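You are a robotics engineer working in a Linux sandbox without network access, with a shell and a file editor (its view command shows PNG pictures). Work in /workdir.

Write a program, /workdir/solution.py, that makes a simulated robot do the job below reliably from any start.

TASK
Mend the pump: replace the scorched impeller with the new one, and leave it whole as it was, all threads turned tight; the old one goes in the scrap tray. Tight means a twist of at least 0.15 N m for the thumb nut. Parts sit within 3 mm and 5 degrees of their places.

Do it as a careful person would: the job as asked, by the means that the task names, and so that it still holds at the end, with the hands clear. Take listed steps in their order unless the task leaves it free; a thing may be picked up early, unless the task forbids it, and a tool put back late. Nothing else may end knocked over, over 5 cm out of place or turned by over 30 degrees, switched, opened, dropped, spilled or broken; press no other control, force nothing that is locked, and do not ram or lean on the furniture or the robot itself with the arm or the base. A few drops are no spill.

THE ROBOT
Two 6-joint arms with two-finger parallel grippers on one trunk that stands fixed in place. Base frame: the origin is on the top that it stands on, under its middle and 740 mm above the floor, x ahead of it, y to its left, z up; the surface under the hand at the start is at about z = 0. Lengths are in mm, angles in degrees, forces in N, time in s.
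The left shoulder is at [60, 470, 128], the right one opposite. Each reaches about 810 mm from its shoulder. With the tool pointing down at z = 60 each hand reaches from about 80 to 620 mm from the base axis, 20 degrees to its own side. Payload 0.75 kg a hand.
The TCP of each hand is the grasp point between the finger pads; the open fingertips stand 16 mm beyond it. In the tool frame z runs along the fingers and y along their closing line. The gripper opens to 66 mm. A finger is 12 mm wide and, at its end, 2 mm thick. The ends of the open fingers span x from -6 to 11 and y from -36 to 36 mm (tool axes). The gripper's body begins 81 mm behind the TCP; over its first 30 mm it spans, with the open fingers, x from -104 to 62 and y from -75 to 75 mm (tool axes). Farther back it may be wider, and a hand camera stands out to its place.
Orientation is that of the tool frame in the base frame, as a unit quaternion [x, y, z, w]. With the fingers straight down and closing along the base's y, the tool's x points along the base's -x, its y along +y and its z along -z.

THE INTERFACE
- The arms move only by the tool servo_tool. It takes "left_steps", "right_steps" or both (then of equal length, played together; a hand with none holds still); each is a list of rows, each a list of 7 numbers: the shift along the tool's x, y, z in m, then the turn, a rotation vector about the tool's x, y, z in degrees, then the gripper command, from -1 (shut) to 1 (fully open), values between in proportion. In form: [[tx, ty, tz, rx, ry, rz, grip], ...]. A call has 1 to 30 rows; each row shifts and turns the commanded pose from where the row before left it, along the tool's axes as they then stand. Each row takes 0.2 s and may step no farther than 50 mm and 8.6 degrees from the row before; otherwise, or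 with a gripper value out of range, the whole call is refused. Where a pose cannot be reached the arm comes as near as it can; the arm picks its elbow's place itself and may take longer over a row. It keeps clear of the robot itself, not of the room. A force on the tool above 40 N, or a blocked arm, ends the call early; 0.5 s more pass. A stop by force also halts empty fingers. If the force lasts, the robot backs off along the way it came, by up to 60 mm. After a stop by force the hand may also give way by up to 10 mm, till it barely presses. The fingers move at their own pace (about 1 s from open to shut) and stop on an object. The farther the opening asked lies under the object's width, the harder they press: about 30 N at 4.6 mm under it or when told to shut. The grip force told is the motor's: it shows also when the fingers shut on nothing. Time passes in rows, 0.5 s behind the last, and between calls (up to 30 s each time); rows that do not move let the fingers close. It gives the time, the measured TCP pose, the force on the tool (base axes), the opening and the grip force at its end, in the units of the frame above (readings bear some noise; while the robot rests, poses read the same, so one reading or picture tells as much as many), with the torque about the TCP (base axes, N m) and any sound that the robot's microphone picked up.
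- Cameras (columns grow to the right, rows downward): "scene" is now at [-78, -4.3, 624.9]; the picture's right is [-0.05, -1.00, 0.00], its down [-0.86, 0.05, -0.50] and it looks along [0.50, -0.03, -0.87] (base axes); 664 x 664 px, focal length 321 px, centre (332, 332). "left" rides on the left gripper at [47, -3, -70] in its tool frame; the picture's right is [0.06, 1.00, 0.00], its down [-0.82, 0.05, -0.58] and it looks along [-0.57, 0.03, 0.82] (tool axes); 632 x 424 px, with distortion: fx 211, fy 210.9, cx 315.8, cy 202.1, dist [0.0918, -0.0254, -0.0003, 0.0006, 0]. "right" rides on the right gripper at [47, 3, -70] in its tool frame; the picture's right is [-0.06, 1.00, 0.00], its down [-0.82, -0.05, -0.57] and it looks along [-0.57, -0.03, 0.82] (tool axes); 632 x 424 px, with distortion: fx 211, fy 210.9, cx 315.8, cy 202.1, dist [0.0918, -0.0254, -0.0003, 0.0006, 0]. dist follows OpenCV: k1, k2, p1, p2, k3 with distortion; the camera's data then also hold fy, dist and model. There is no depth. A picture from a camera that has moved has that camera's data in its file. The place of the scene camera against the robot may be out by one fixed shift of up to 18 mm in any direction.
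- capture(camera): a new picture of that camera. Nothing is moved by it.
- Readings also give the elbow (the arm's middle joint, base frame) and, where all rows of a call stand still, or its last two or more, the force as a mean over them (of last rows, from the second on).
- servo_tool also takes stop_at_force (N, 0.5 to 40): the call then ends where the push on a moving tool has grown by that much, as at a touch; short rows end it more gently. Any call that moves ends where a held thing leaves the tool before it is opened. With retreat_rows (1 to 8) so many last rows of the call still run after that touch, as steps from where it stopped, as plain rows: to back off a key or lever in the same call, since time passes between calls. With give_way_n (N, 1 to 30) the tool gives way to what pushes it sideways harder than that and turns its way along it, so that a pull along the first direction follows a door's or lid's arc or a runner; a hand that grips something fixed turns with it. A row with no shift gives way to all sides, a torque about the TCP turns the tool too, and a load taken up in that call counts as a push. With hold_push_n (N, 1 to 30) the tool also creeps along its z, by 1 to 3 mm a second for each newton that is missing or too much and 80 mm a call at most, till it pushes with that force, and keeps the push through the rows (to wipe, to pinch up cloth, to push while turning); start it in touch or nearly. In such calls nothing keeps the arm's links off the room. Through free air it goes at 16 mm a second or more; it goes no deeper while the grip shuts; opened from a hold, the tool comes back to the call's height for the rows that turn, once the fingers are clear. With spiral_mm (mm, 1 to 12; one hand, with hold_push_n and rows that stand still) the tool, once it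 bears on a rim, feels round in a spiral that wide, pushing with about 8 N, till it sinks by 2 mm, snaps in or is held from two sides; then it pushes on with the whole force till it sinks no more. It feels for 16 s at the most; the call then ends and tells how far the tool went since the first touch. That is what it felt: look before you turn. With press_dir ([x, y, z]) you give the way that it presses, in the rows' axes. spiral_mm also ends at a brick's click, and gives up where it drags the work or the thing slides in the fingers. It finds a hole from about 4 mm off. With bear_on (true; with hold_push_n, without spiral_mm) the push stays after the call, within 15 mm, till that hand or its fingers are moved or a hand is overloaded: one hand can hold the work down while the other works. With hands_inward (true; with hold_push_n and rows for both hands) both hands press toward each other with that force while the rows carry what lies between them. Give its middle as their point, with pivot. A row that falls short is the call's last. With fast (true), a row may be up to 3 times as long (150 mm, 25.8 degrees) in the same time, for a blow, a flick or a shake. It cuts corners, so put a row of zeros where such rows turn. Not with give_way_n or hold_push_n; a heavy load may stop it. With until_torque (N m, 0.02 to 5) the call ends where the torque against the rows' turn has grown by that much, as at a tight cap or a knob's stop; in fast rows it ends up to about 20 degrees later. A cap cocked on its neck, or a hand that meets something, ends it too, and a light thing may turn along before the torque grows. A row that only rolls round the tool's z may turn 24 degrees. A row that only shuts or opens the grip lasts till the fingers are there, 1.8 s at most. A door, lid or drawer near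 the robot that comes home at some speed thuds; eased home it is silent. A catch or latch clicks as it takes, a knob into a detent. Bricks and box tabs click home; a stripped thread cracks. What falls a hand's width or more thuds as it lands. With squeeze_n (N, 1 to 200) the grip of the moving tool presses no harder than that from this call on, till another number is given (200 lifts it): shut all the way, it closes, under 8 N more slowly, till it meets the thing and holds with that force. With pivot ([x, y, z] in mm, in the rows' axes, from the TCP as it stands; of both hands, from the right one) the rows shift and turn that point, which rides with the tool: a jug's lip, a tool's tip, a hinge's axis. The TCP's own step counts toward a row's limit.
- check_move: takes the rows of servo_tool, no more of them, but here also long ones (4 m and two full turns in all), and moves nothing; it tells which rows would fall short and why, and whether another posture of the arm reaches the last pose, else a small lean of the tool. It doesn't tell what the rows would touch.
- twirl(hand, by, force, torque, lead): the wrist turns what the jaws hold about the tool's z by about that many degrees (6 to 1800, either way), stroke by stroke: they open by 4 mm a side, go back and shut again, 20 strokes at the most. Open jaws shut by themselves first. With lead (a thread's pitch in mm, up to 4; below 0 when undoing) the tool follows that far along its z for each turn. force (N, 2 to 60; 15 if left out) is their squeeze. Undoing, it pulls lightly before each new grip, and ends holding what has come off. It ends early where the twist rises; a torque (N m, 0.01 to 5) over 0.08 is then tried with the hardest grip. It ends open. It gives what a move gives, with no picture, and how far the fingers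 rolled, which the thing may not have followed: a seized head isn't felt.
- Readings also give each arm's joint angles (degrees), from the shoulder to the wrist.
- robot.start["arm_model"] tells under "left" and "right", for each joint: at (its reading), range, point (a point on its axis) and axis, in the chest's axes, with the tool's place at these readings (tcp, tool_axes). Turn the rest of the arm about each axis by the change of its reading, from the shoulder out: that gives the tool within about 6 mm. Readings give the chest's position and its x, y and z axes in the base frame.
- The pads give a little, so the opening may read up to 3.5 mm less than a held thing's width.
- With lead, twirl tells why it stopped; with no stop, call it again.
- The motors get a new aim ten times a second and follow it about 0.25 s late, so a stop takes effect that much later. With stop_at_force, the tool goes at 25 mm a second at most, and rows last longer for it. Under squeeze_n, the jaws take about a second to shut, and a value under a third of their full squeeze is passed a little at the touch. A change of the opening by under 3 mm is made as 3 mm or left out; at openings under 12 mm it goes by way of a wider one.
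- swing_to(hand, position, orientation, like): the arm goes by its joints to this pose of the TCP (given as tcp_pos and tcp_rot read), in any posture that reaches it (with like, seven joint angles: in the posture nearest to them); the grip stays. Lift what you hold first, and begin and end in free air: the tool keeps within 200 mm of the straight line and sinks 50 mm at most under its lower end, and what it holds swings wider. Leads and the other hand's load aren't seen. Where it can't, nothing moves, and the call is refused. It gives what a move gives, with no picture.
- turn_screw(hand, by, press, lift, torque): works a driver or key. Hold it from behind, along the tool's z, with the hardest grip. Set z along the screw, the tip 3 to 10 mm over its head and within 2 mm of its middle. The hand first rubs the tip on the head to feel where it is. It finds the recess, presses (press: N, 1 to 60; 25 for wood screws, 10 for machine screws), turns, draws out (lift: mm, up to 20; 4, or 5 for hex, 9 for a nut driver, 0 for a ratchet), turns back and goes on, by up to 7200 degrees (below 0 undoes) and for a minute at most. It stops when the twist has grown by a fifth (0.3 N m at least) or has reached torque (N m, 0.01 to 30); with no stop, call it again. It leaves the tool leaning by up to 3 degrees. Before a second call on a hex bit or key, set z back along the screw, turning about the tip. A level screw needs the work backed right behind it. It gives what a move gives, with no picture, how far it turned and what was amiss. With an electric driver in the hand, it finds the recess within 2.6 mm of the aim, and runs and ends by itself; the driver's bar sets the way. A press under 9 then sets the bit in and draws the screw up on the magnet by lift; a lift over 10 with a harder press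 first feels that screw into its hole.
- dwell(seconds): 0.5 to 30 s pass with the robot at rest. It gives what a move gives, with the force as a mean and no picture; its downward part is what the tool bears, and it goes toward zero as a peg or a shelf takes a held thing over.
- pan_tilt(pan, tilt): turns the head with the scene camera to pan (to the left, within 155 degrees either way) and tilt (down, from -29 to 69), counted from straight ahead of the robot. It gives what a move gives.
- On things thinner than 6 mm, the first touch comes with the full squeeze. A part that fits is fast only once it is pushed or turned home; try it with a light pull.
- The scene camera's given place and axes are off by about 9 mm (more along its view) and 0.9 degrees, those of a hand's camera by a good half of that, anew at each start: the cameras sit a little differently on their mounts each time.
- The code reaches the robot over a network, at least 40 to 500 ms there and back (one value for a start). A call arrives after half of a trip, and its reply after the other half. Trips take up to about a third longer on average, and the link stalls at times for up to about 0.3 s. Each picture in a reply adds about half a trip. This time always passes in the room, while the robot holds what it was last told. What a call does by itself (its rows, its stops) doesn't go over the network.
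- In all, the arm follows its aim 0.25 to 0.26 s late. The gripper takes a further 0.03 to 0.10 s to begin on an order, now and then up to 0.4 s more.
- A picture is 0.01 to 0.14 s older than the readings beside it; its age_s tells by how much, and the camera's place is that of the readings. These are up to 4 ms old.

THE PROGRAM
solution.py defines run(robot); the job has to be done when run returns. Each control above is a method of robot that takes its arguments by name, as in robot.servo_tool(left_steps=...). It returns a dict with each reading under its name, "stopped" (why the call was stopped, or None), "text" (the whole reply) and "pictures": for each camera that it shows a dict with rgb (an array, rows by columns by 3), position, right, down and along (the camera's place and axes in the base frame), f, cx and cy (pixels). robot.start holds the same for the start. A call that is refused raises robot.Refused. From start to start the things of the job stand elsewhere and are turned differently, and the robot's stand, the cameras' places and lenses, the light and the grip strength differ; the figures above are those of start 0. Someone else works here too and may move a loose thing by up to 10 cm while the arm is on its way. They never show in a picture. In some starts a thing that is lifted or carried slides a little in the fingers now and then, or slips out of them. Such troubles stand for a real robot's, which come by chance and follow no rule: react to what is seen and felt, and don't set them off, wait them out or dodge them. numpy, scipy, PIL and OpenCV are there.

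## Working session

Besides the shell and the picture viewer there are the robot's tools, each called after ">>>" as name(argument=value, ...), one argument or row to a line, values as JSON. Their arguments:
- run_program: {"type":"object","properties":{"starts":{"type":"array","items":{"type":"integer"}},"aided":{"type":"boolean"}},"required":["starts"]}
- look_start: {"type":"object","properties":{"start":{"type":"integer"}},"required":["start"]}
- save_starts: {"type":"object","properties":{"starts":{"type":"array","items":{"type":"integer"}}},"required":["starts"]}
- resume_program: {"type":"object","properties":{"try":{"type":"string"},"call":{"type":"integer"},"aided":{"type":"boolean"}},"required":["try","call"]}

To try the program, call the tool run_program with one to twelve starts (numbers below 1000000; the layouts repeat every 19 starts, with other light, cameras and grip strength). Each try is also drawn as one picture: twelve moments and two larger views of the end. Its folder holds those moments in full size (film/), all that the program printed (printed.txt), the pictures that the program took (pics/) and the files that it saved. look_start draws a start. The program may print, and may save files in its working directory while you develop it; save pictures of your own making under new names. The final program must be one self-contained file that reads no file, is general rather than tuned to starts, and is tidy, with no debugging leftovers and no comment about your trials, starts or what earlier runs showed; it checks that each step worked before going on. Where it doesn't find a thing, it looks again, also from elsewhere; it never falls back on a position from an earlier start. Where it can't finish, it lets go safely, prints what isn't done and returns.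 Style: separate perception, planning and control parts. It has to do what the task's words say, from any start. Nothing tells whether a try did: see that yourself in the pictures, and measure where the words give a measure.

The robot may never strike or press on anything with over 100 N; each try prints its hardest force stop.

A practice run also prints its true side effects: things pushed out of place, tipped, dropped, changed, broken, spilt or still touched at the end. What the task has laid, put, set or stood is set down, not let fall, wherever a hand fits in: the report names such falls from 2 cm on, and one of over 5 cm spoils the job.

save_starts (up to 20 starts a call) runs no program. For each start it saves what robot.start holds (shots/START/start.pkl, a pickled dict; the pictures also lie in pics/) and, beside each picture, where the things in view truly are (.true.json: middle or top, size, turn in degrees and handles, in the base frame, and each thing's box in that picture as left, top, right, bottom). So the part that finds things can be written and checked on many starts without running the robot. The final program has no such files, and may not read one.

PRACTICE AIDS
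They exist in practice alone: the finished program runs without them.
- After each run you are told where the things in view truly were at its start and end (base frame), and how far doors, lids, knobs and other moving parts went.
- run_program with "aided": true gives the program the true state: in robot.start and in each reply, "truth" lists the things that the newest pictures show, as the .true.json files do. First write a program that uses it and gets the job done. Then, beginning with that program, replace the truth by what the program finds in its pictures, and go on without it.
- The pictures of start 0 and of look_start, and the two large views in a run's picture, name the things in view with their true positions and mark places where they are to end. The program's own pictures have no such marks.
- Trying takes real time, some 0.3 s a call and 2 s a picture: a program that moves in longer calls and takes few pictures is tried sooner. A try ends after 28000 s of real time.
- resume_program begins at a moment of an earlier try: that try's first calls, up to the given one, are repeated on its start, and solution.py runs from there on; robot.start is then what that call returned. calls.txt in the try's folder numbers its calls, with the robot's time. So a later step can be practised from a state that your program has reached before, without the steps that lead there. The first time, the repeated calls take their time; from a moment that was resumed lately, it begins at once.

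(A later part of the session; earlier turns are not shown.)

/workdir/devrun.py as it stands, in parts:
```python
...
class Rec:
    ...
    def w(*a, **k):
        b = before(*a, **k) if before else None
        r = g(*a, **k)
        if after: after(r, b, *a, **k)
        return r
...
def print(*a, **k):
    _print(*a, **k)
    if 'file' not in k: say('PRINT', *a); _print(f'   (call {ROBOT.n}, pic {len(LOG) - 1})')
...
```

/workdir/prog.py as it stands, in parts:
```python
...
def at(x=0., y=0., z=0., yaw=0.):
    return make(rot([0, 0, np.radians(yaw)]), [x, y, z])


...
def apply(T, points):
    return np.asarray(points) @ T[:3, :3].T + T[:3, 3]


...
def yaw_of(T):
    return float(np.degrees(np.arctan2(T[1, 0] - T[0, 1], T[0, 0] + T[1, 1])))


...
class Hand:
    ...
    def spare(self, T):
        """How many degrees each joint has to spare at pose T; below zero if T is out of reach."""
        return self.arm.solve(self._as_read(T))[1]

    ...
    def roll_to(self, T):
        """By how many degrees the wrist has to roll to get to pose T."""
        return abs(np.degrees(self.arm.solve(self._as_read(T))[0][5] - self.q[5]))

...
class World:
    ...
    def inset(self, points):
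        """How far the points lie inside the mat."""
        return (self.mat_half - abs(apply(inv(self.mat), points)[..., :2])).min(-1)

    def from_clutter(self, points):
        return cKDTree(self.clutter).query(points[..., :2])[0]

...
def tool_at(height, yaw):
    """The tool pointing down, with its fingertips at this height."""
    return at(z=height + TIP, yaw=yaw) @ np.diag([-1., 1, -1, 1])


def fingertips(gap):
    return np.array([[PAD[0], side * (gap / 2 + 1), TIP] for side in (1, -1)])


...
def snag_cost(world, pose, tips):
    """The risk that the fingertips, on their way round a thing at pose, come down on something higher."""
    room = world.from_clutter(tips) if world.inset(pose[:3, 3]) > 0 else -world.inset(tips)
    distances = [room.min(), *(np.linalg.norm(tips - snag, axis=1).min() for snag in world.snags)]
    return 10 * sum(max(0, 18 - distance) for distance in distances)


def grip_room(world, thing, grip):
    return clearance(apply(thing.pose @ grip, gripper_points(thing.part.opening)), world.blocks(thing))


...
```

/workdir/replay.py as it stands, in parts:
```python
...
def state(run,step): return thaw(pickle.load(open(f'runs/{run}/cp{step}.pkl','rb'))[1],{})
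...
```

View /workdir/v/a.png

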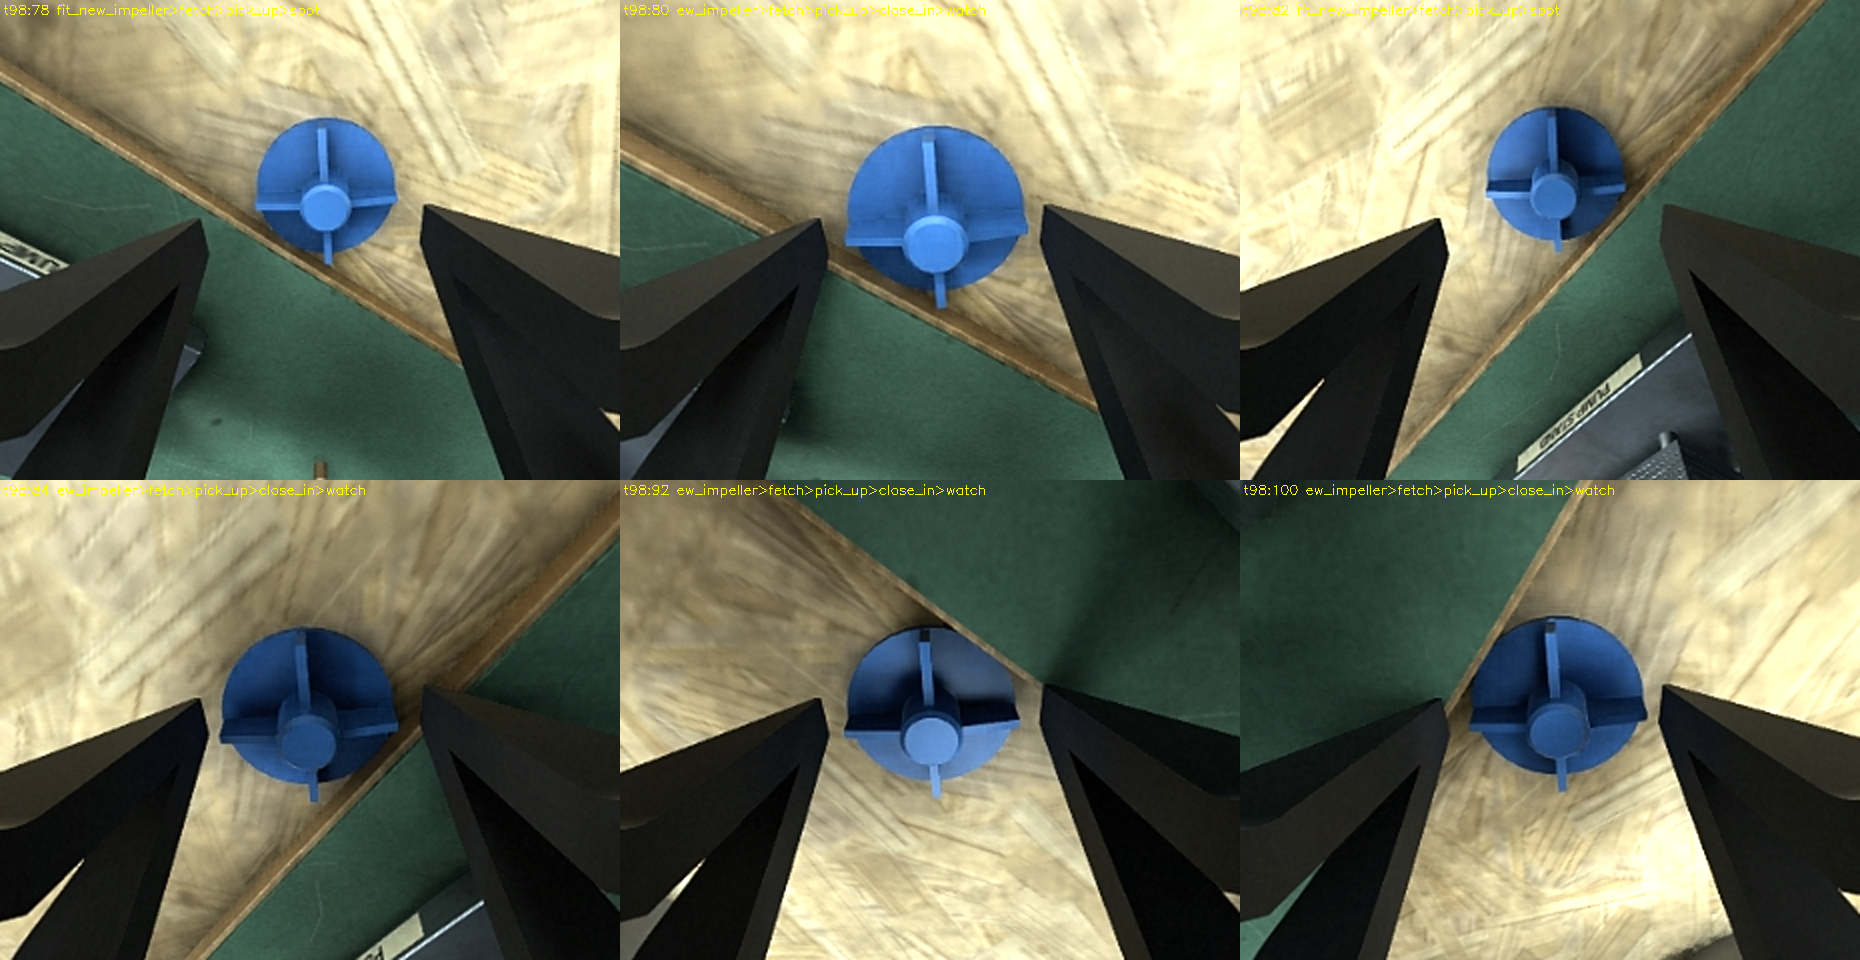

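```bash
cd /workdir; ./tr.sh 045_start92 335 420 | cut -c1-200; sed -n 1,120p src/2_models.py | grep -n "STUD\|PAD\|TIP"; grep -n "def skew_of" -A6 src/*.py
```

```text
[335 t625 p84]   push [-0.04 -0.03  4.  ] [0 0 0] r tip [282.66 -80.84 123.3 ] F[-0.3  0.  -1.1] gap 42.3
[336 t626 p84]   push [-0.16 -0.24  4.  ] [0 0 0] r tip [282.85 -81.04 127.  ] F[-0.4 -0.2 -1.3] gap 42.3
[337 t627 p84]   push [-0.24 -0.16  4.  ] [0 0 0] r tip [282.75 -80.86 131.01] F[ 0.  -0.3 -2.6] gap 42.3
[338 t627 p85]     track scorched impeller 0.69 86 [ 0.12 -0.07 -0.51  1.05 -0.23  0.28]
[339 t631 p85]   follow 14 r tip [ 285.61 -292.78   67.92] F[ 1.4  1.6 -0.1] gap 42.3 err [2.04 0.94 4.69] j [ 39.  -6. 127.  -2.  59.  42.]
[340 t631 p86]     track scorched impeller 0.71 88 [-0.04  0.13  0.25  0.26 -0.49  0.28]
[340 t631 p86]     track scrap tray 0.82 42 [-0.99 -1.33 -1.89 -0.03  0.22  1.05]
[340 t631 p86]     colour 0.77
[340 t631 p86] SET_DOWN
[341 t634 p86]   follow 8 r tip [ 282.19 -293.66   28.7 ] F[0.  0.6 1.4] gap 42.3 err [-0.39  1.6   0.61] j [ 40.  -2. 130.  -2.  52.  43.]
[342 t635 p86]   push [ 0.   0.  -2.5] [0 0 0] r tip [ 281.92 -293.13   25.74] F[ 0.6 -0.3  0.6] gap 42.3
[343 t636 p86]   push [ 0.   0.  -2.5] [0 0 0] r tip [ 281.82 -293.22   23.92] F[0.  0.8 1.1] gap 42.3
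[344 t637 p86]   push [ 0.   0.  -2.5] [0 0 0] r tip [ 281.71 -293.51   21.01] F[0.9 0.4 2.1] gap 42.3
[345 t638 p86]   push [ 0.   0.  -2.5] [0 0 0] r tip [ 281.72 -293.12   18.82] F[-0.3  0.8  4.6] gap 42.3
[346 t639 p86]   push [ 0.   0.  -2.5] [0 0 0] r tip [ 281.9  -293.11   18.54] F[-3.1 -1.9 15.1] gap 42.3
[348 t641 p86]   roll 1 (0, 52) True twist -0.01 r tip [ 282.1  -292.25   18.65] F[1.9 1.2 0. ] gap 52.4
[349 t644 p86]   follow 8 r tip [ 282.73 -291.08   67.41] F[-0.2 -0.6 -2. ] gap 52.4 err [0.59 1.02 1.25] j [ 39.  -6. 127.  -1.  59.  43.]
[350 t644 p87]     track scorched impeller 0.76 104 [-0.2   0.1   0.62 -0.01  0.05  0.07]
[350 t644 p87]     find scorched impeller 0.76 104 [ 281.16 -295.1    14.92    0.08    0.01  179.36]
[350 t644 p87]     colour 0.85
[350 t644 p87] ===== 6 fit the new impeller p housing [410.0, -188.0, 39.0] y-120.0 t0;  impeller [159.0, -28.0, 9.0] y77.0 t0; thumb nut [435.0, -71.0, 18.0] y146.0 t0; 
[350 t644 p87] PICK_UP
[350 t644 p87] ENGAGE
[350 t644 p87] REST
[351 t650 p87]   follow 15 r tip [162.55 -32.39  57.41] F[-1.  -3.5  0.4] gap 52.4 err [ 1.83 -3.54 -2.59] j [78. 24. 87. -2. 71. 20.]
[352 t650 p88]     track new impeller 0.86 119 [ 0.    0.02 -0.03  0.1  -0.09 -0.  ]
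[352 t650 p88]     find new impeller 0.86 119 [161.98 -28.07  -0.71   0.02  -0.14  76.96]
[352 t650 p88] CLOSE_IN
[353 t654 p88]   follow 9 r tip [162.06 -27.8   21.13] F[0.8 0.3 1.9] gap 52.4 err [ 0.01  0.41 -1.16] j [78. 27. 89. -2. 65.  4.]
[353 t654 p88]   settle 0 [ 0.01  0.41 -1.16 -0.35 -0.38 -0.29] [0.8 0.3 1.9]
[354 t654 p89]     track new impeller 0.87 118 [-0.62 -0.19  0.07  0.73 -0.08  0.32]
[354 t654 p89]     track new impeller 0.88 119 [-0.01  0.02  0.14  0.17 -0.01  0.01]
[355 t656 p89]   follow 6 r tip [162.43 -27.39  11.33] F[-4.1 -6.4 22.9] gap 52.1 err [ 0.98  0.89 10.31] j [78. 28. 90. -2. 63.  4.]
[355 t656 p89]   settle 0 [ 0.98  0.89 10.31  0.17 -0.41 -0.9 ] [-4.1 -6.4 22.9]
[357 t657 p90]     track new impeller 0.85 113 [-0.37  0.19  0.    0.6  -0.27 -0.05]
[357 t657 p90]     track new impeller 0.81 108 [ 0.01  0.03  0.16  0.12 -0.1  -0.04]
[358 t658 p90]   settle 1 [ 1.33  1.17 10.05  0.41 -0.65 -0.71] [-1.1 -5.7 23.5]
[360 t660 p91]     track new impeller 0.85 113 [ 0.02  0.03 -0.07  0.63 -0.25  0.01]
[360 t660 p91]     track new impeller 0.83 111 [ 0.01  0.03  0.12  0.13 -0.08 -0.03]
[360 t660 p91] PRINT the fingers do not get round the new impeller; trying again
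[360 t660 p91] RECOVER
[362 t662 p91]   roll 1 (0, 62.4) True twist 0.02 r tip [162.51 -26.65  11.22] F[0.3 1.7 2. ] gap 62.2
[363 t666 p91]   follow 12 r tip [161.63 -27.05  44.51] F[-0.7  0.  -2.2] gap 62.2 err [ -0.79  -0.22 -11.71] j [78. 25. 87. -2. 69.  3.]
[363 t666 p91] PICK_UP
[363 t666 p91] ENGAGE
[363 t666 p91] REST
[364 t667 p91]   roll 1 (0, 52) True twist 0.01 r tip [161.5  -26.97  46.1 ] F[ 0.  -0.4 -2.3] gap 52.4
[365 t668 p91]   follow 1 r tip [161.45 -28.83  44.21] F[ 0.4  3.9 -0.1] gap 52.4 err [ 0.67 -0.41 -4.51] j [78. 25. 87. -2. 69.  2.]
[366 t668 p92]     track new impeller 0.86 119 [ 0.    0.03 -0.02  0.16 -0.09  0.04]
[366 t668 p92]     find new impeller 0.86 119 [161.59 -27.97  -0.66   0.07  -0.18  77.3 ]
[366 t668 p92] CLOSE_IN
[367 t672 p92]   follow 6 r tip [160.16 -28.5   14.93] F[0.4 1.3 0.4] gap 52.4 err [-1.3  -0.28 -7.42] j [78. 28. 89. -2. 65.  2.]
[370 t674 p92]   settle 3 [-0.2  -0.19 -1.42 -0.27 -0.1  -0.05] [ 0.4  2.3 -1.5]
[371 t674 p93]     track new impeller 0.9 122 [-0.5  -0.35 -0.54  0.52 -0.26  0.09]
[371 t674 p93]     track new impeller 0.87 117 [ 0.01  0.02  0.12  0.15 -0.1  -0.03]
[372 t677 p93]   follow 6 r tip [161.29 -27.53  11.52] F[-1.7 -5.7 20.3] gap 52.1 err [ 0.2   0.67 11.1 ] j [78. 27. 91. -2. 62.  4.]
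[372 t677 p93]   settle 0 [ 0.2   0.67 11.1   0.61 -0.1  -0.53] [-1.7 -5.7 20.3]
[374 t678 p94]     track new impeller 0.85 113 [-0.1  -0.17  0.57  0.52 -0.21 -0.09]
[374 t678 p94]     track new impeller 0.82 109 [-0.    0.03  0.1   0.12 -0.08  0.03]
[375 t680 p94]   settle 1 [ 0.43  1.68 10.33  1.02 -0.38 -0.48] [-2.1 -5.9 17.7]
[377 t681 p95]     track new impeller 0.86 115 [-0.04  0.26 -0.15  0.53 -0.19  0.08]
[377 t681 p95]     track new impeller 0.85 113 [ 0.    0.01  0.12  0.16 -0.05 -0.06]
[377 t681 p95] PRINT the fingers do not get round the new impeller; trying again
[377 t681 p95] RECOVER
[379 t684 p95]   roll 1 (0, 62.4) True twist -0.02 r tip [161.38 -26.07  11.42] F[0.5 0.1 3.5] gap 62.2
[380 t687 p95]   follow 12 r tip [160.96 -25.43  49.32] F[-0.4  0.3 -1.9] gap 62.2 err [-0.4   0.69 -7.1 ] j [78. 24. 88. -2. 68.  3.]
[380 t687 p95] PICK_UP
[380 t687 p95] ENGAGE
[380 t687 p95] REST
[381 t688 p95]   roll 1 (0, 52) True twist 0.02 r tip [161.13 -24.54  51.01] F[-0.5 -0.4 -1.2] gap 52.4
[382 t692 p95]   follow 13 r tip [161.25 -31.26  38.41] F[-1.2 -1.8 -0.5] gap 52.4 err [  0.52  -2.46 -10.15] j [ 78.  26.  88.  -2.  68. -87.]
[383 t692 p96]     track new impeller 0.79 106 [-0.05  0.03 -0.06  0.18  0.01  0.  ]
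[383 t692 p96]     find new impeller 0.79 106 [160.77 -27.2   -0.84   0.05  -0.26 167.12]
[383 t692 p96]     colour 0.66
[383 t692 p96] CLOSE_IN
[384 t696 p96]   follow 5 r tip [160.69 -27.19  19.02] F[0.8 0.  1.8] gap 52.4 err [-0.15  0.2  -3.14] j [ 78.  27.  89.  -2.  65. -87.]
[388 t700 p96]   settle 4 [ 0.34  0.01 -1.24  0.09 -0.17  0.17] [ 0.4  2.8 -1.7]
[389 t700 p97]     track new impeller 0.75 102 [-0.29 -1.15 -0.25  0.41  0.18  0.09]
[389 t700 p97]     track new impeller 0.73 99 [-0.    0.02  0.08  0.15  0.02  0.05]
[390 t702 p97]   follow 6 r tip [160.34 -27.48   3.22] F[0.2 0.4 1.1] gap 52.4 err [-0.19  0.78  2.73] j [ 78.  28.  91.  -2.  61. -87.]
[393 t705 p97]   settle 3 [ 0.01  0.49  0.63  0.11 -0.09 -0.19] [-1.1 -2.   0.9]
[395 t706 p98]     track new impeller 0.71 95 [-0.12 -0.25  0.58  0.48  0.15  0.19]
[395 t706 p98]     track new impeller 0.73 97 [ 0.06 -0.    0.15  0.21  0.02 -0.11]
[396 t708 p98]   roll 1 (0, 0) True twist -0.01 r tip [160.54 -27.79   1.53] F[ 0.   0.1 -0.6] gap 42.6
[397 t710 p98]   follow 5 r tip [160.03 -27.6   29.42] F[-0.2 -0.1 -1.8] gap 42.6 err [-0.49  0.26 -2.1 ] j [ 78.  26.  89.  -2.  66. -86.]
[398 t710 p99]     track new impeller 0.73 91 [-0.18  1.14 -0.45  0.61  0.37  0.3 ]
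[398 t710 p99] INSERT
[399 t714 p99]   follow 14 r tip [281.61 -82.13 129.21] F[0.1 0.1 1. ] gap 42.6 err [-0.37 -0.98  1.66] j [  61.   19.   81.   -2.   81. -116.]
[400 t714 p100]     track new impeller 0.74 92 [ 0.63 -0.11  1.04 -0.06 -0.32  0.  ]
[400 t714 p100]     pump 40 0.82 106 [-1.49 -1.04  0.96  0.35  0.02  0.05]
[400 t714 p100]   load [  1.62   0.89 127.03] tilt 0.1 err [-0.1 -0.1 -0.5]
[404 t719 p100]   settle 4 [-0.31  0.03 -0.46  0.11  0.4   0.2 ] [ 0.4  0.7 -1. ]
[405 t719 p101]     track new impeller 0.79 98 [ 0.02 -0.03  0.06 -0.16 -0.19 -0.03]
[405 t719 p101]     pump 0 0.79 110 [-0.27 -0.51 -0.88 -0.17  0.12  0.03]
[405 t719 p101]   load [ -0.4    0.2  123.77] tilt 0.2 err [-0.1  0.2  0.3]
[406 t722 p101]   follow 6 r tip [281.47 -80.14 116.82] F[0.6 1.6 1.5] gap 42.6 err [0.05 0.97 3.36] j [  61.   19.   82.   -2.   79. -116.]
[407 t722 p102]     track new impeller 0.71 88 [ 0.02  0.04  0.04  0.2  -0.05  0.08]
[407 t722 p102]     pump 0 0.74 99 [ 0.07  0.15  0.53  0.04 -0.04  0.03]
[407 t722 p102]   load [  0.07   1.01 115.18] tilt 0.4 err [ 0.4 -0.1 -0.3]
[408 t723 p102]   push [-0.04 -0.5  -3.  ] [-0. -0. -0.] r tip [281.18 -80.98 112.49] F[ 0.6 -0.5  0.4] gap 42.6
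[409 t723 p103]     track new impeller 0.77 95 [-0.02  0.    0.04 -0.01  0.07 -0.01]
[409 t723 p103]     pump 0 0.76 104 [ 0.07 -0.22 -0.1  -0.05  0.01  0.07]
[409 t723 p103]   load [ -0.34   0.37 111.51] tilt 0.5 err [-0.   0.3  0. ]
[410 t724 p103]   push [ 0.17 -0.19 -3.  ] [-0. -0. -0.] r tip [281.08 -80.56 109.51] F[0.2 0.7 0.6] gap 42.6
[411 t724 p104]     track new impeller 0.77 95 [ 0.01  0.    0.05 -0.04 -0.01 -0.04]
[411 t724 p104]     pump 0 0.74 102 [-0.27 -0.05 -0.21  0.01  0.02  0.07]
[411 t724 p104]   load [ -0.1    0.72 108.69] tilt 0.4 err [ 0.2 -0.3  0.2]
[412 t726 p104]   push [ 0.05 -0.36 -3.  ] [-0. -0. -0.] r tip [281.68 -80.33 107.22] F[0.3 0.3 1.9] gap 42.6
[413 t726 p105]     track new impeller 0.78 97 [-0.01 -0.01  0.    0.02  0.12  0.01]
[413 t726 p105]     pump 0 0.77 104 [ 0.27  0.09  0.12  0.06 -0.05 -0.01]
[413 t726 p105]   load [  0.07   0.9  106.08] tilt 0.4 err [ 0.4 -0.2  0.6]
[414 t727 p105]   push [-0.04 -0.45 -1.  ] [-0. -0. -0.] r tip [281.17 -81.11 105.39] F[0.1 1.1 2.1] gap 42.6
[415 t727 p106]     track new impeller 0.8 99 [ 0.01  0.01  0.05 -0.05 -0.02  0.03]
[415 t727 p106]     pump 0 0.72 97 [-0.01 -0.16 -0.08 -0.04 -0.02  0.07]
[415 t727 p106]   load [ -0.19   0.18 104.5 ] tilt 0.3 err [ 0.2  0.2 -0. ]
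[416 t728 p106]   push [ 0.09 -0.09 -3.  ] [-0. -0. -0.] r tip [281.45 -80.6  102.68] F[0.9 0.5 1.5] gap 42.6
[417 t728 p107]     track new impeller 0.78 97 [-0.02  0.   -0.07  0.03  0.03 -0.  ]
[417 t728 p107]     pump 0 0.78 102 [-0.11  0.27 -0.08  0.02  0.1  -0.08]
[417 t728 p107]   load [ -0.04   0.37 101.72] tilt 0.4 err [0.3 0.3 0.2]
[418 t730 p107]   push [ 0.02 -0.19 -3.  ] [-0. -0. -0.] r tip [282.19 -80.84 101.35] F[-0.9  0.9  8.6] gap 42.6
[419 t730 p108]     track new impeller 0.77 96 [ 0.02 -0.01  0.02 -0.02 -0.13 -0.05]
[419 t730 p108]     pump 0 0.75 102 [ 0.05  0.02 -0.11 -0.04 -0.03 -0.02]
[419 t730 p108]   load [  0.79   0.27 100.44] tilt 0.4 err [ 0.1  0.2 -0.1]
[420 t731 p108]   push [-0.95 -0.33  0.34] [-0. -0. -0.] r tip [282.   -81.11 101.18] F[-0.2  1.7 11.8] gap 42.6
107:TIP = 16.               # the fingertips lie this far beyond the TCP
108:PAD = np.array([3.5, 0, TIP - 4.5])     # between the ends of the pads, in the tool's frame
109:STUD_ANGLES = (0, 115, -115)
110:STUDS = [48 * np.array([np.cos(a), np.sin(a)]) for a in np.radians(STUD_ANGLES)]
111:STUD_TOP = 123.
src/1_geometry.py:132:def skew_of(grip):
src/1_geometry.py-133-    """By how much a grip (or a hold) differs from one that comes straight down on a thing."""
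src/1_geometry.py-134-    return 180 - tilt_of(grip)
src/1_geometry.py-135-
src/1_geometry.py-136-
src/1_geometry.py-137-def upright(T):
src/1_geometry.py-138-    return at(*T[:3, 3], yaw_of(T))
```

```bash
cd /workdir; cat src/4_control.py
```

```text
# ========================================================================================= control

class Arm:
    """The kinematics of one arm, for its six joints that move. Joint angles are in radians."""

    MOVING = [0, 1, 3, 4, 5, 6]

    def __init__(self, start, side):
        model, chest = start['arm_model'][side], np.array(start['chest position'])
        self.side = side
        self.home = np.radians(model['at'])[self.MOVING]
        self.limits = np.radians(model['range'])[self.MOVING]
        self.limits[4, 0] = np.radians(15)      # the wrist stays bent, away from its singular posture
        self.points = np.array(model['point'])[self.MOVING] + chest
        self.axes = unit(np.array(model['axis'])[self.MOVING])
        self.span = np.linalg.norm(np.diff(self.points[[1, 2, 4]], axis=0), axis=1).sum()
        self.tool = make(Rotation.from_matrix(np.transpose(model['tool_axes'])).as_matrix(), model['tcp'] + chest)

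    def forward(self, q):
        """The tool's pose and its Jacobian."""
        T, axes, points = np.eye(4), [], []
        for axis, point, angle in zip(self.axes, self.points, q - self.home):
            axes.append(T[:3, :3] @ axis)
            points.append(apply(T, point))
            R = rot(axis * angle)
            T = T @ make(R, point - R @ point)
        T = T @ self.tool
        return T, np.vstack([np.cross(axes, T[:3, 3] - points).T, np.transpose(axes)])

    def pose(self, q):
        return self.forward(q)[0]

    def _miss(self, q, T):
        pose, J = self.forward(q)
        return np.r_[T[:3, 3] - pose[:3, 3], rotvec(T[:3, :3] @ pose[:3, :3].T)], J

    def inverse(self, T, q):
        """The joint angles near q that come closest to pose T."""
        weight = np.array([1, 1, 1, 200, 200, 200.])
        for _ in range(30):
            miss, J = self._miss(q, T)
            J = J * weight[:, None]
            step = np.linalg.solve(J.T @ J + np.eye(6), J.T @ (miss * weight))
            q = q + step * .3 / max(.3, abs(step).max())
            if abs(step).max() < 1e-6:
                break
        return q

    def solve(self, T):
        """Joint angles for T in the usual posture, and how many degrees the joints have to spare."""
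        q = self.inverse(T, self.home)
        q[5] = (q[5] + np.pi) % (2 * np.pi) - np.pi
        spare = np.degrees(np.minimum(q - self.limits[:, 0], self.limits[:, 1] - q))
        return q, spare if abs(offset(self.pose(q), T)).max() < .5 else np.full(6, -1.)

    def measured(self, reply):
        """The joint angles, sharpened by the finer reading of the tool's pose."""
        q = np.radians(reply[self.side + '_joint angles'])[self.MOVING]
        T = make(Rotation.from_quat(reply[self.side + '_tcp_rot']).as_matrix(), reply[self.side + '_tcp_pos'])
        miss, J = self._miss(q, T)
        weight = 1 / np.array([.05, .05, .05, 6e-4, 6e-4, 6e-4]) ** 2
        return q + np.linalg.solve(J.T @ (J * weight[:, None]) + np.eye(6) / 6e-4 ** 2, J.T @ (weight * miss))


class Hand:
    """Moves one hand, and makes up for its soft, sticking joints and for the errors of its readings.

    read is the tool's pose as the motors tell it and aim the pose commanded; pose is where the
    fingers truly are, as last corrected by sight.
    """

    SLACK = np.radians([.18, 1., .42, .13, .18, .15])      # each joint trails its aim by this much
    SAG = np.radians([0, -.65, .2, 0, -.1, 0])             # and needs this lead to bear the arm
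    JITTER = np.radians([.08, .15, .18, .1, .13, .12])     # and ends a move this far off
    JOINT_SETS = [np.array(s, bool) for s in itertools.product((0, 1), repeat=6)][1:]
    OPEN = 66.

    def __init__(self, robot, side):
        self.robot, self.side, self.arm = robot, side, Arm(robot.start, side)
        self.outward = 1 if side == 'left' else -1
        self.load = self.hold = None        # the thing in the fingers and its pose in the tool's frame
        self.heard = ''
        self._note(robot.start)
        self.aim, self.bias, self.gap_order = self.read, self.SAG, self.OPEN
        self.mount = inv(self.read) @ View(robot.start['pictures'][side]).pose
        self.shift, self.turn = np.zeros(3), np.eye(3)
        self.calibrated = self.parked = False

    @property
    def pose(self):
        return make(self.turn @ self.read[:3, :3], self.read[:3, 3] + self.shift)

    @property
    def load_pose(self):
        return self.pose @ self.hold

    @property
    def blocked(self):
        return abs(self.force[2]) > 9 or np.hypot(*self.force[:2]) > 13

    def _as_read(self, T):
        return make(self.turn.T @ T[:3, :3], T[:3, 3] - self.shift)

    def correct(self, pose):
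        """Takes this to be where the tool truly is."""
        self.shift, self.turn = pose[:3, 3] - self.read[:3, 3], pose[:3, :3] @ self.read[:3, :3].T

    def spare(self, T):
        """How many degrees each joint has to spare at pose T; below zero if T is out of reach."""
        return self.arm.solve(self._as_read(T))[1]

    def reaches(self, *poses):
        return all(self.spare(T).min() > 6 for T in poses)

    def roll_to(self, T):
        """By how many degrees the wrist has to roll to get to pose T."""
        return abs(np.degrees(self.arm.solve(self._as_read(T))[0][5] - self.q[5]))

    def look(self, hide_fingers=True):
        view = View(self.robot.capture(camera=self.side)['pictures'][self.side])
        view.pose = self.pose @ self.mount
        if hide_fingers:
            view.hide_fingers(self.pose, self.gap)
        return view

    def calibrate(self):
        """Finds how the camera sits against the fingers, from pictures of them at three gaps."""
        sights = []
        for gap in (14, 40, self.OPEN):
            self.grip(gap)
            view = self.look(hide_fingers=False)
            view.pose = self.mount
            sights.append((view, self.gap))
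        fingers = find_fingers(sights)
        self.calibrated = fingers.holds(.6)
        if self.calibrated:
            self.mount = inv(fingers.pose) @ self.mount

    def _note(self, reply):
        self.q = self.arm.measured(reply)
        self.read = self.arm.pose(self.q)
        self.gap = reply[self.side + '_finger_gap']
        self.force = np.array(reply[self.side + '_wrist_force'])
        self.twist = reply[self.side + '_torque'][2]
        self.heard += ''.join(line for line in reply['text'].split('\n') if line.startswith('heard'))

    def _send(self, rows, **options):
        """Plays rows of (shift, turn, gap) in the tool's axes. Gives False if a stop on torque ended them."""
        self.parked = False
        for first in range(0, len(rows), 30):
            steps, aim = [], self.aim
            for shift, turn, gap in rows[first:first + 30]:
                steps.append([float(x) for x in (*np.round(np.divide(shift, 1000), 4), *turn, gap / 33 - 1)])
                aim = aim @ make(rot(np.radians(turn)), shift)
            try:
                reply = self.robot.servo_tool(**{self.side + '_steps': steps}, **options)
            except self.robot.Refused as refusal:
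                raise Mishap(f'a move was refused: {refusal}')
            self._note(reply)
            cut_short = reply['stopped'] or 'out of reach' in reply['text']
            self.aim, self.bias = (self.read, self.SAG) if cut_short else (aim, self.bias)
            if self.load and self.gap < min(self.load.part.gaps) - 6:
                lost, self.load = self.load, None
                lost.pose = self.pose @ self.hold
                raise Slip(lost)
            if cut_short and 'until_torque' in options:
                return False
            if cut_short:
                raise Mishap(f'the {self.side} arm was stopped: {reply["stopped"] or "out of reach"}')
        return True

    def _play(self, aims):
        rows, aim = [], self.aim
        for goal in aims:
            for T in between(aim, goal, 45, 8):
                step = inv(aim) @ T
                shift, turn = np.round(step[:3, 3], 1), np.round(np.degrees(rotvec(step[:3, :3])), 2)
                rows.append((shift, turn, self.gap_order))
                aim = aim @ make(rot(np.radians(turn)), shift)
        self._send(rows)

    def route(self, T, step=20):
        """The poses on the straight way to T, with the wrist rolling within its range."""
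        goal, spare = self.arm.solve(self._as_read(T))
        if spare.min() < 2:
            raise Mishap(f'the {self.side} arm cannot reach its goal')
        start, way = self.pose[:3, 3], T[:3, 3] - self.pose[:3, 3]
        turn = max(np.degrees(abs(goal - self.q)[[0, 3, 4, 5]].max()), np.linalg.norm(offset(self.pose, T)[3:]))
        n = int(np.ceil(max(np.linalg.norm(way) / step, turn / 7, 1)))
        return [make(self.turn @ self.arm.pose(self.q + t * (goal - self.q))[:3, :3], start + t * way)
                for t in np.arange(1, n + 1) / n]

    def follow(self, poses, free=True):
        """Runs through the poses, each joint's aim leading by its slack. free: nothing will be touched."""
        path = [self.q]
        for T in poses:
            path.append(self.arm.inverse(self._as_read(T), path[-1]))
        aims, lead = [], np.zeros(6)
        for i in range(1, len(path)):
            ahead = path[min(i + 1, len(poses))] - path[i - 1]
            lead = np.where(abs(ahead) > 2e-4, np.sign(ahead) * self.SLACK, lead)
            if i == 1 and len(poses) > 1:
                aims.append(self.arm.pose(path[0] + self.bias + .8 * lead))
            aims.append(self.arm.pose(path[i] + self.bias + lead))
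        self._play(aims)
        if free:
            self.bias = self.bias + .3 * np.clip(path[-1] - self.q, -.03, .03)

    def move(self, T, step=20, free=True):
        self.follow(self.route(T, step), free)

    def settle(self, T, tolerance, tries=10):
        """Nudges the joints that help most, till the tool is at T within the tolerance or is blocked."""
        scale = np.repeat(tolerance, [2, 1, 2, 1])
        for _ in range(tries):
            if self.blocked or within(offset(self.pose, T), tolerance):
                break
            miss = offset(self.read, self._as_read(T)) / scale
            J = self.arm.forward(self.q)[1] * (np.repeat([1, 180 / np.pi], 3) / scale)[:, None]
            options = []
            for joints in self.JOINT_SETS:
                step = np.zeros(6)
                step[joints] = np.linalg.lstsq(J[:, joints], miss, rcond=None)[0]
                left_over = ((miss - J @ step) ** 2).sum() + .3 * ((J * self.JITTER)[:, joints] ** 2).sum()
                options.append((left_over, step))
            step = min(options, key=lambda option: option[0])[1]
            goal = self.q + step
            self._play([self.arm.pose(goal + self.bias + .8 * np.sign(step) * self.SLACK)])
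            self.bias = self.bias + .5 * np.clip(goal - self.q, -.02, .02)

    def push(self, shift, turn=(0, 0, 0)):
        """Shifts the aim and turns it about the load's foot. Gives how far the tool followed in height."""
        before, R = self.pose[2, 3], rot(np.radians(turn))
        lever = self.pose[:3, 3] - self.load_pose[:3, 3] if self.load else np.zeros(3)
        self._play([make(R @ self.aim[:3, :3], self.aim[:3, 3] + shift + R @ lever - lever)])
        return abs(self.pose[2, 3] - before)

    def relax(self):
        """Takes the aim back to where the tool is, so that it presses on nothing."""
        self._play([self.arm.pose(self.q + self.bias)])

    def roll(self, steps, **options):
        """Rolls about the tool's axis by steps of (angle, gap)."""
        done = self._send([((0, 0, 0), (0, 0, angle), gap) for angle, gap in steps], **options)
        self.gap_order = steps[-1][1]
        return done

    def grip(self, gap):
        self.roll([(0, gap)])

    def release(self, opening):
        self.relax()
        self.load = None
        self.grip(opening)
```

```bash
cd /workdir; cat t39.py replay.py; sed -n 95,156p src/1_geometry.py
```

```text
from replay import *
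import time
def prep(run,k):
    b=state(run,k);b.world.snags=[]
    for h in b.hands: h.arm.limits[4,0]=np.radians(15)
    return b
def show(b,th):
    w=b.world
    for h in b.hands:
        t0=time.time();g=plan_grip(h,w,th)
        if g is None: print(h.side,'none');continue
        T=th.pose@g
        print(h.side,'skew %.0f'%skew_of(g),'pad',apply(g,PAD),'tool z',T[:3,2].round(2),'close',T[:3,1].round(2),'room %.0f'%grip_room(w,th,g),'q',np.degrees(h.arm.solve(h._as_read(T))[0]),'%.1fs'%(time.time()-t0))
        h.load,h.hold=th,inv(g);spot=plan_parking(w,th,[b.worker]);p=plan_set_down(h,w,spot,w.blocks(th))
        if p is None: print('   no set down',spot[:3,3])
        else: print('   set down lean %.0f'%tilt_of(p),'tool z',(p@g)[:3,2].round(2),'%.1fs'%(time.time()-t0))
        h.load=None
np.set_printoptions(precision=2)
if __name__=='__main__':
    print(NUT.handles[1][0][:3,1],apply(NUT.handles[1][0],PAD))
    b=prep('036_start69',8);n=b.world.nuts[0];n.pose=make(rot(np.radians([-108.68,44.87,94.8])),[364.57,41.79,17.23]);show(b,n)
    for run,k,i in (('036_start70',7,160),('036_start76',4,73)):
        b=prep(run,k);w=b.world;w.housing.seat=None;l=lv.load(run)[i];v=lv.getview(l)
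        w.housing.pose=best_of(find_part(v,HOUSING,p) for p in colour_places(v,HOUSING)).pose;print(w.housing.pose[:3,3],tilt_of(w.housing.pose));show(b,w.housing)
"""Replays the pictures of housing insertions through see_pump, compares with the truth."""
import sys,glob,pickle,lv,numpy as np
import prog
from prog import *
np.set_printoptions(precision=1,suppress=True,linewidth=190)
CONST={k:v for k,v in vars(prog).items() if isinstance(v,Part)}
def thaw(v,memo):
    if isinstance(v,list): return [thaw(x,memo) for x in v]
    if isinstance(v,tuple) and v and isinstance(v[0],str):
        if v[0]=='@robot': return None
        if v[0]=='@const': return CONST[v[1]]
        if v[0]=='@ref': return memo[v[1]]
        if v[0]=='@obj':
            o=memo[v[2]]=object.__new__(getattr(prog,v[1]));o.__dict__.update({k:thaw(x,memo) for k,x in v[3].items()});return o
    return v
def state(run,step): return thaw(pickle.load(open(f'runs/{run}/cp{step}.pkl','rb'))[1],{})
if __name__=='__main__':
  for d in sorted(glob.glob('runs/'+sys.argv[1])):
    run=d[5:]
    if not glob.glob(d+'/cp8.pkl'): continue
    L=lv.load(run);b=state(run,7);h=b.worker;w=b.world
    idx=[i for i,l in enumerate(L) if 'fit_housing>insert' in l['where']]
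    h.load=w.housing;w.housing.pose=None;E=[]
    for k,i in enumerate(idx):
        l=L[i];h.q=l['q'];h.read=h.arm.pose(h.q);h.gap=l['gap']
        if k==0: h.correct(l['pose']);h.hold=l['hold']
        def look(l=l):
            v=View(lv.pic(l));v.pose=h.pose@h.mount;v.hide_fingers(h.pose,h.gap);return v
        h.look=look
        b.see_pump(h,leeway=40 if k==0 else 0)
        t={x['name']:x for x in l['truth']};m=t.get('pump motor');hs=t['pump housing']
        if m is None: continue
        M=at(*m['centre'][:2],0,m['yaw']+90)
        true=apply(inv(M),hs['centre'])+[.7,0,0]
        est=apply(inv(w.pump)@h.load_pose,[-6.2,0,28.1])
        if est[2]-28.1>118 and est[2]-28.1<135: E.append(est-true)
    E=np.array(E);print(run,len(E),'mean',E.mean(0),'max',abs(E).max(0),flush=True)
    """The tool drawn back along its fingers."""
    return T @ at(z=-distance)


def pitched(angle):
    return make(rot([0, np.radians(angle), 0]), 0)


def nudged(T, x, centre):
    """T shifted by x[:3] and turned about centre by x[3:] (radians), all in its own frame."""
    R = rot(x[3:])
    return T @ make(R, centre - R @ centre + x[:3])


def offset(A, B):
    """The shift and the turn that lead from pose A to pose B, in the outer frame's axes."""
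    return np.r_[B[:3, 3] - A[:3, 3], np.degrees(rotvec(B[:3, :3] @ A[:3, :3].T))]


def within(error, tolerance):
    """Whether an offset keeps to a tolerance: sideways, in height, in tilt and in yaw."""
    sizes = np.hypot(*error[:2]), abs(error[2]), np.hypot(*error[3:5]), abs(error[5])
    return bool(np.all(np.less(sizes, tolerance)))


def apart(A, B):
    return float(np.hypot(*(A[:2, 3] - B[:2, 3])))


def yaw_of(T):
    return float(np.degrees(np.arctan2(T[1, 0] - T[0, 1], T[0, 0] + T[1, 1])))


def tilt_of(T):
    return float(np.degrees(np.arccos(np.clip(T[2, 2], -1, 1))))


def skew_of(grip):
    """By how much a grip (or a hold) differs from one that comes straight down on a thing."""
    return 180 - tilt_of(grip)


def upright(T):
    return at(*T[:3, 3], yaw_of(T))


def between(A, B, step, turn):
    """Poses on the straight way from A to B, at most step mm and turn degrees apart."""
    r, d = rotvec(A[:3, :3].T @ B[:3, :3]), B[:3, 3] - A[:3, 3]
    n = int(np.ceil(max(np.linalg.norm(d) / step, np.degrees(np.linalg.norm(r)) / turn, 1)))
    return [make(A[:3, :3] @ rot(r * i / n), A[:3, 3] + d * i / n) for i in range(1, n + 1)]


def circle(radius, n, span=(0, 360)):
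    a = np.radians(span[0] + (span[1] - span[0]) * (np.arange(n) + .5) / n)
    return radius * np.column_stack([np.cos(a), np.sin(a), 0 * a])


def rectangle(x, y, half_x, half_y):
    return np.array([[-1, -1], [1, -1], [1, 1], [-1, 1]]) * [half_x, half_y] + [x, y]
```

```bash
cd /workdir; cat > t44.py <<'E'
from replay import *
for run,pose in (('045_start92',at(161.98,-28.07,-.7,76.96)),('045_start98',at(158.3,-53.39,0,129.3))):
    b=state(run,6);w=b.world;th=w.new;h=b.worker
    print(run,'mat',w.mat[:3,3],yaw_of(w.mat),w.mat_half,'first',th.pose[:3,3],yaw_of(th.pose),'inset',w.inset(th.pose[:3,3]),w.inset(pose[:3,3]))
    for P in (th.pose,pose):
        th.pose=P
        for yaw in range(0,360,45):
            g=tool_at(1.5 if yaw%90==0 else 7,yaw);T=P@g
            tips=apply(T,fingertips(52))
            print('  ',yaw,'inset',w.inset(tips),'clut',w.from_clutter(tips),'snag %.0f'%snag_cost(w,P,tips),'room %.0f'%grip_room(w,th,g),'roll %.0f'%h.roll_to(T),'spare %.0f'%h.spare(T)[5])
E
python t44.py
```

```text
045_start92 mat [345.7 -78.   11. ] -0.40507507324218756 [157.6 354.8] first [160.7 -28.7  11. ] 60.264999389648445 inset -27.725550191431324 -26.415309994438843
   0 inset [-53.   -5.9] clut [0.4 0.2] snag 121 room 14 roll 23 spare 155
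   45 inset [-52.8  -0.8] clut [ 1.2 11.1] snag 172 room 12 roll 68 spare 150
   90 inset [-37.9 -11.4] clut [0.8 1.1] snag 66 room 29 roll 113 spare 105
   135 inset [-17.1 -31.6] clut [0.9 0.9] snag 9 room 32 roll 158 spare 60
   180 inset [ -2.5 -49.6] clut [3.4 0.3] snag 155 room 14 roll 203 spare 15
   225 inset [ -2.7 -54.7] clut [4.2 1.2] snag 153 room 12 roll 112 spare 20
   270 inset [-17.6 -44. ] clut [0.8 1.3] snag 4 room 6 roll 67 spare 65
   315 inset [-38.4 -23.8] clut [1.4 0.7] snag 0 room 11 roll 22 spare 110
   0 inset [-53.5  -0.8] clut [1.  4.6] snag 172 room 16 roll 40 spare 172
   45 inset [-47.3  -1.7] clut [0.2 2.9] snag 163 room 20 roll 85 spare 133
   90 inset [-28.9 -17.1] clut [0.7 1. ] snag 9 room 28 roll 130 spare 88
   135 inset [ -9.  -37.9] clut [0.9 1.3] snag 90 room 22 roll 175 spare 43
   180 inset [  0.7 -52. ] clut [11.6  1. ] snag 187 room 16 roll 220 spare -2
   225 inset [ -5.5 -51.1] clut [0.7 1.1] snag 125 room 11 roll 95 spare 37
   270 inset [-23.9 -35.7] clut [1.  0.8] snag 0 room -5 roll 50 spare 82
   315 inset [-43.8 -14.9] clut [0.5 1.3] snag 31 room 22 roll 5 spare 127
045_start98 mat [ 340.6 -127.5   11. ] 0.2791910469532013 [155.7 354.2] first [156.2 -54.7  11. ] 10.13142204284668 inset -28.367159050075344 -26.273636669871593
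   0 inset [-36.4 -27.2] clut [0.8 0.6] snag 0 room 10 roll 39 spare 105
   45 inset [-52.5  -8.3] clut [0.1 1.9] snag 97 room 17 roll 6 spare 150
   90 inset [-54.4  -1.2] clut [0.9 9.1] snag 168 room 21 roll 51 spare 156
   135 inset [-41. -10.] clut [0.5 0.9] snag 80 room 37 roll 96 spare 111
   180 inset [-20.3 -29.5] clut [1.1 0.8] snag 0 room 38 roll 141 spare 66
   225 inset [ -4.3 -48.4] clut [2.1 0.8] snag 137 room 17 roll 186 spare 21
   270 inset [ -2.4 -55.6] clut [2.9 0.9] snag 156 room 21 roll 129 spare 14
   315 inset [-15.7 -46.8] clut [1.  0.1] snag 23 room 11 roll 84 spare 60
   0 inset [-45.   -3.1] clut [0.4 1.4] snag 149 room 24 roll 81 spare 126
   45 inset [-25.6 -20. ] clut [0.7 1. ] snag 0 room 34 roll 126 spare 81
   90 inset [ -6.6 -40.6] clut [1.  0.1] snag 114 room 22 roll 171 spare 36
   135 inset [  0.9 -52.8] clut [8.4 1. ] snag 189 room 17 roll 144 spare -1
   180 inset [ -7.5 -49.5] clut [0.9 0.5] snag 105 room 19 roll 99 spare 44
   225 inset [-26.9 -32.6] clut [0.2 1.2] snag 0 room 0 roll 54 spare 89
   270 inset [-46. -12.] clut [0.7 0.5] snag 60 room 23 roll 9 spare 134
   315 inset [-53.5   0.2] clut [0.8 6.8] snag 182 room 17 roll 36 spare 171
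```

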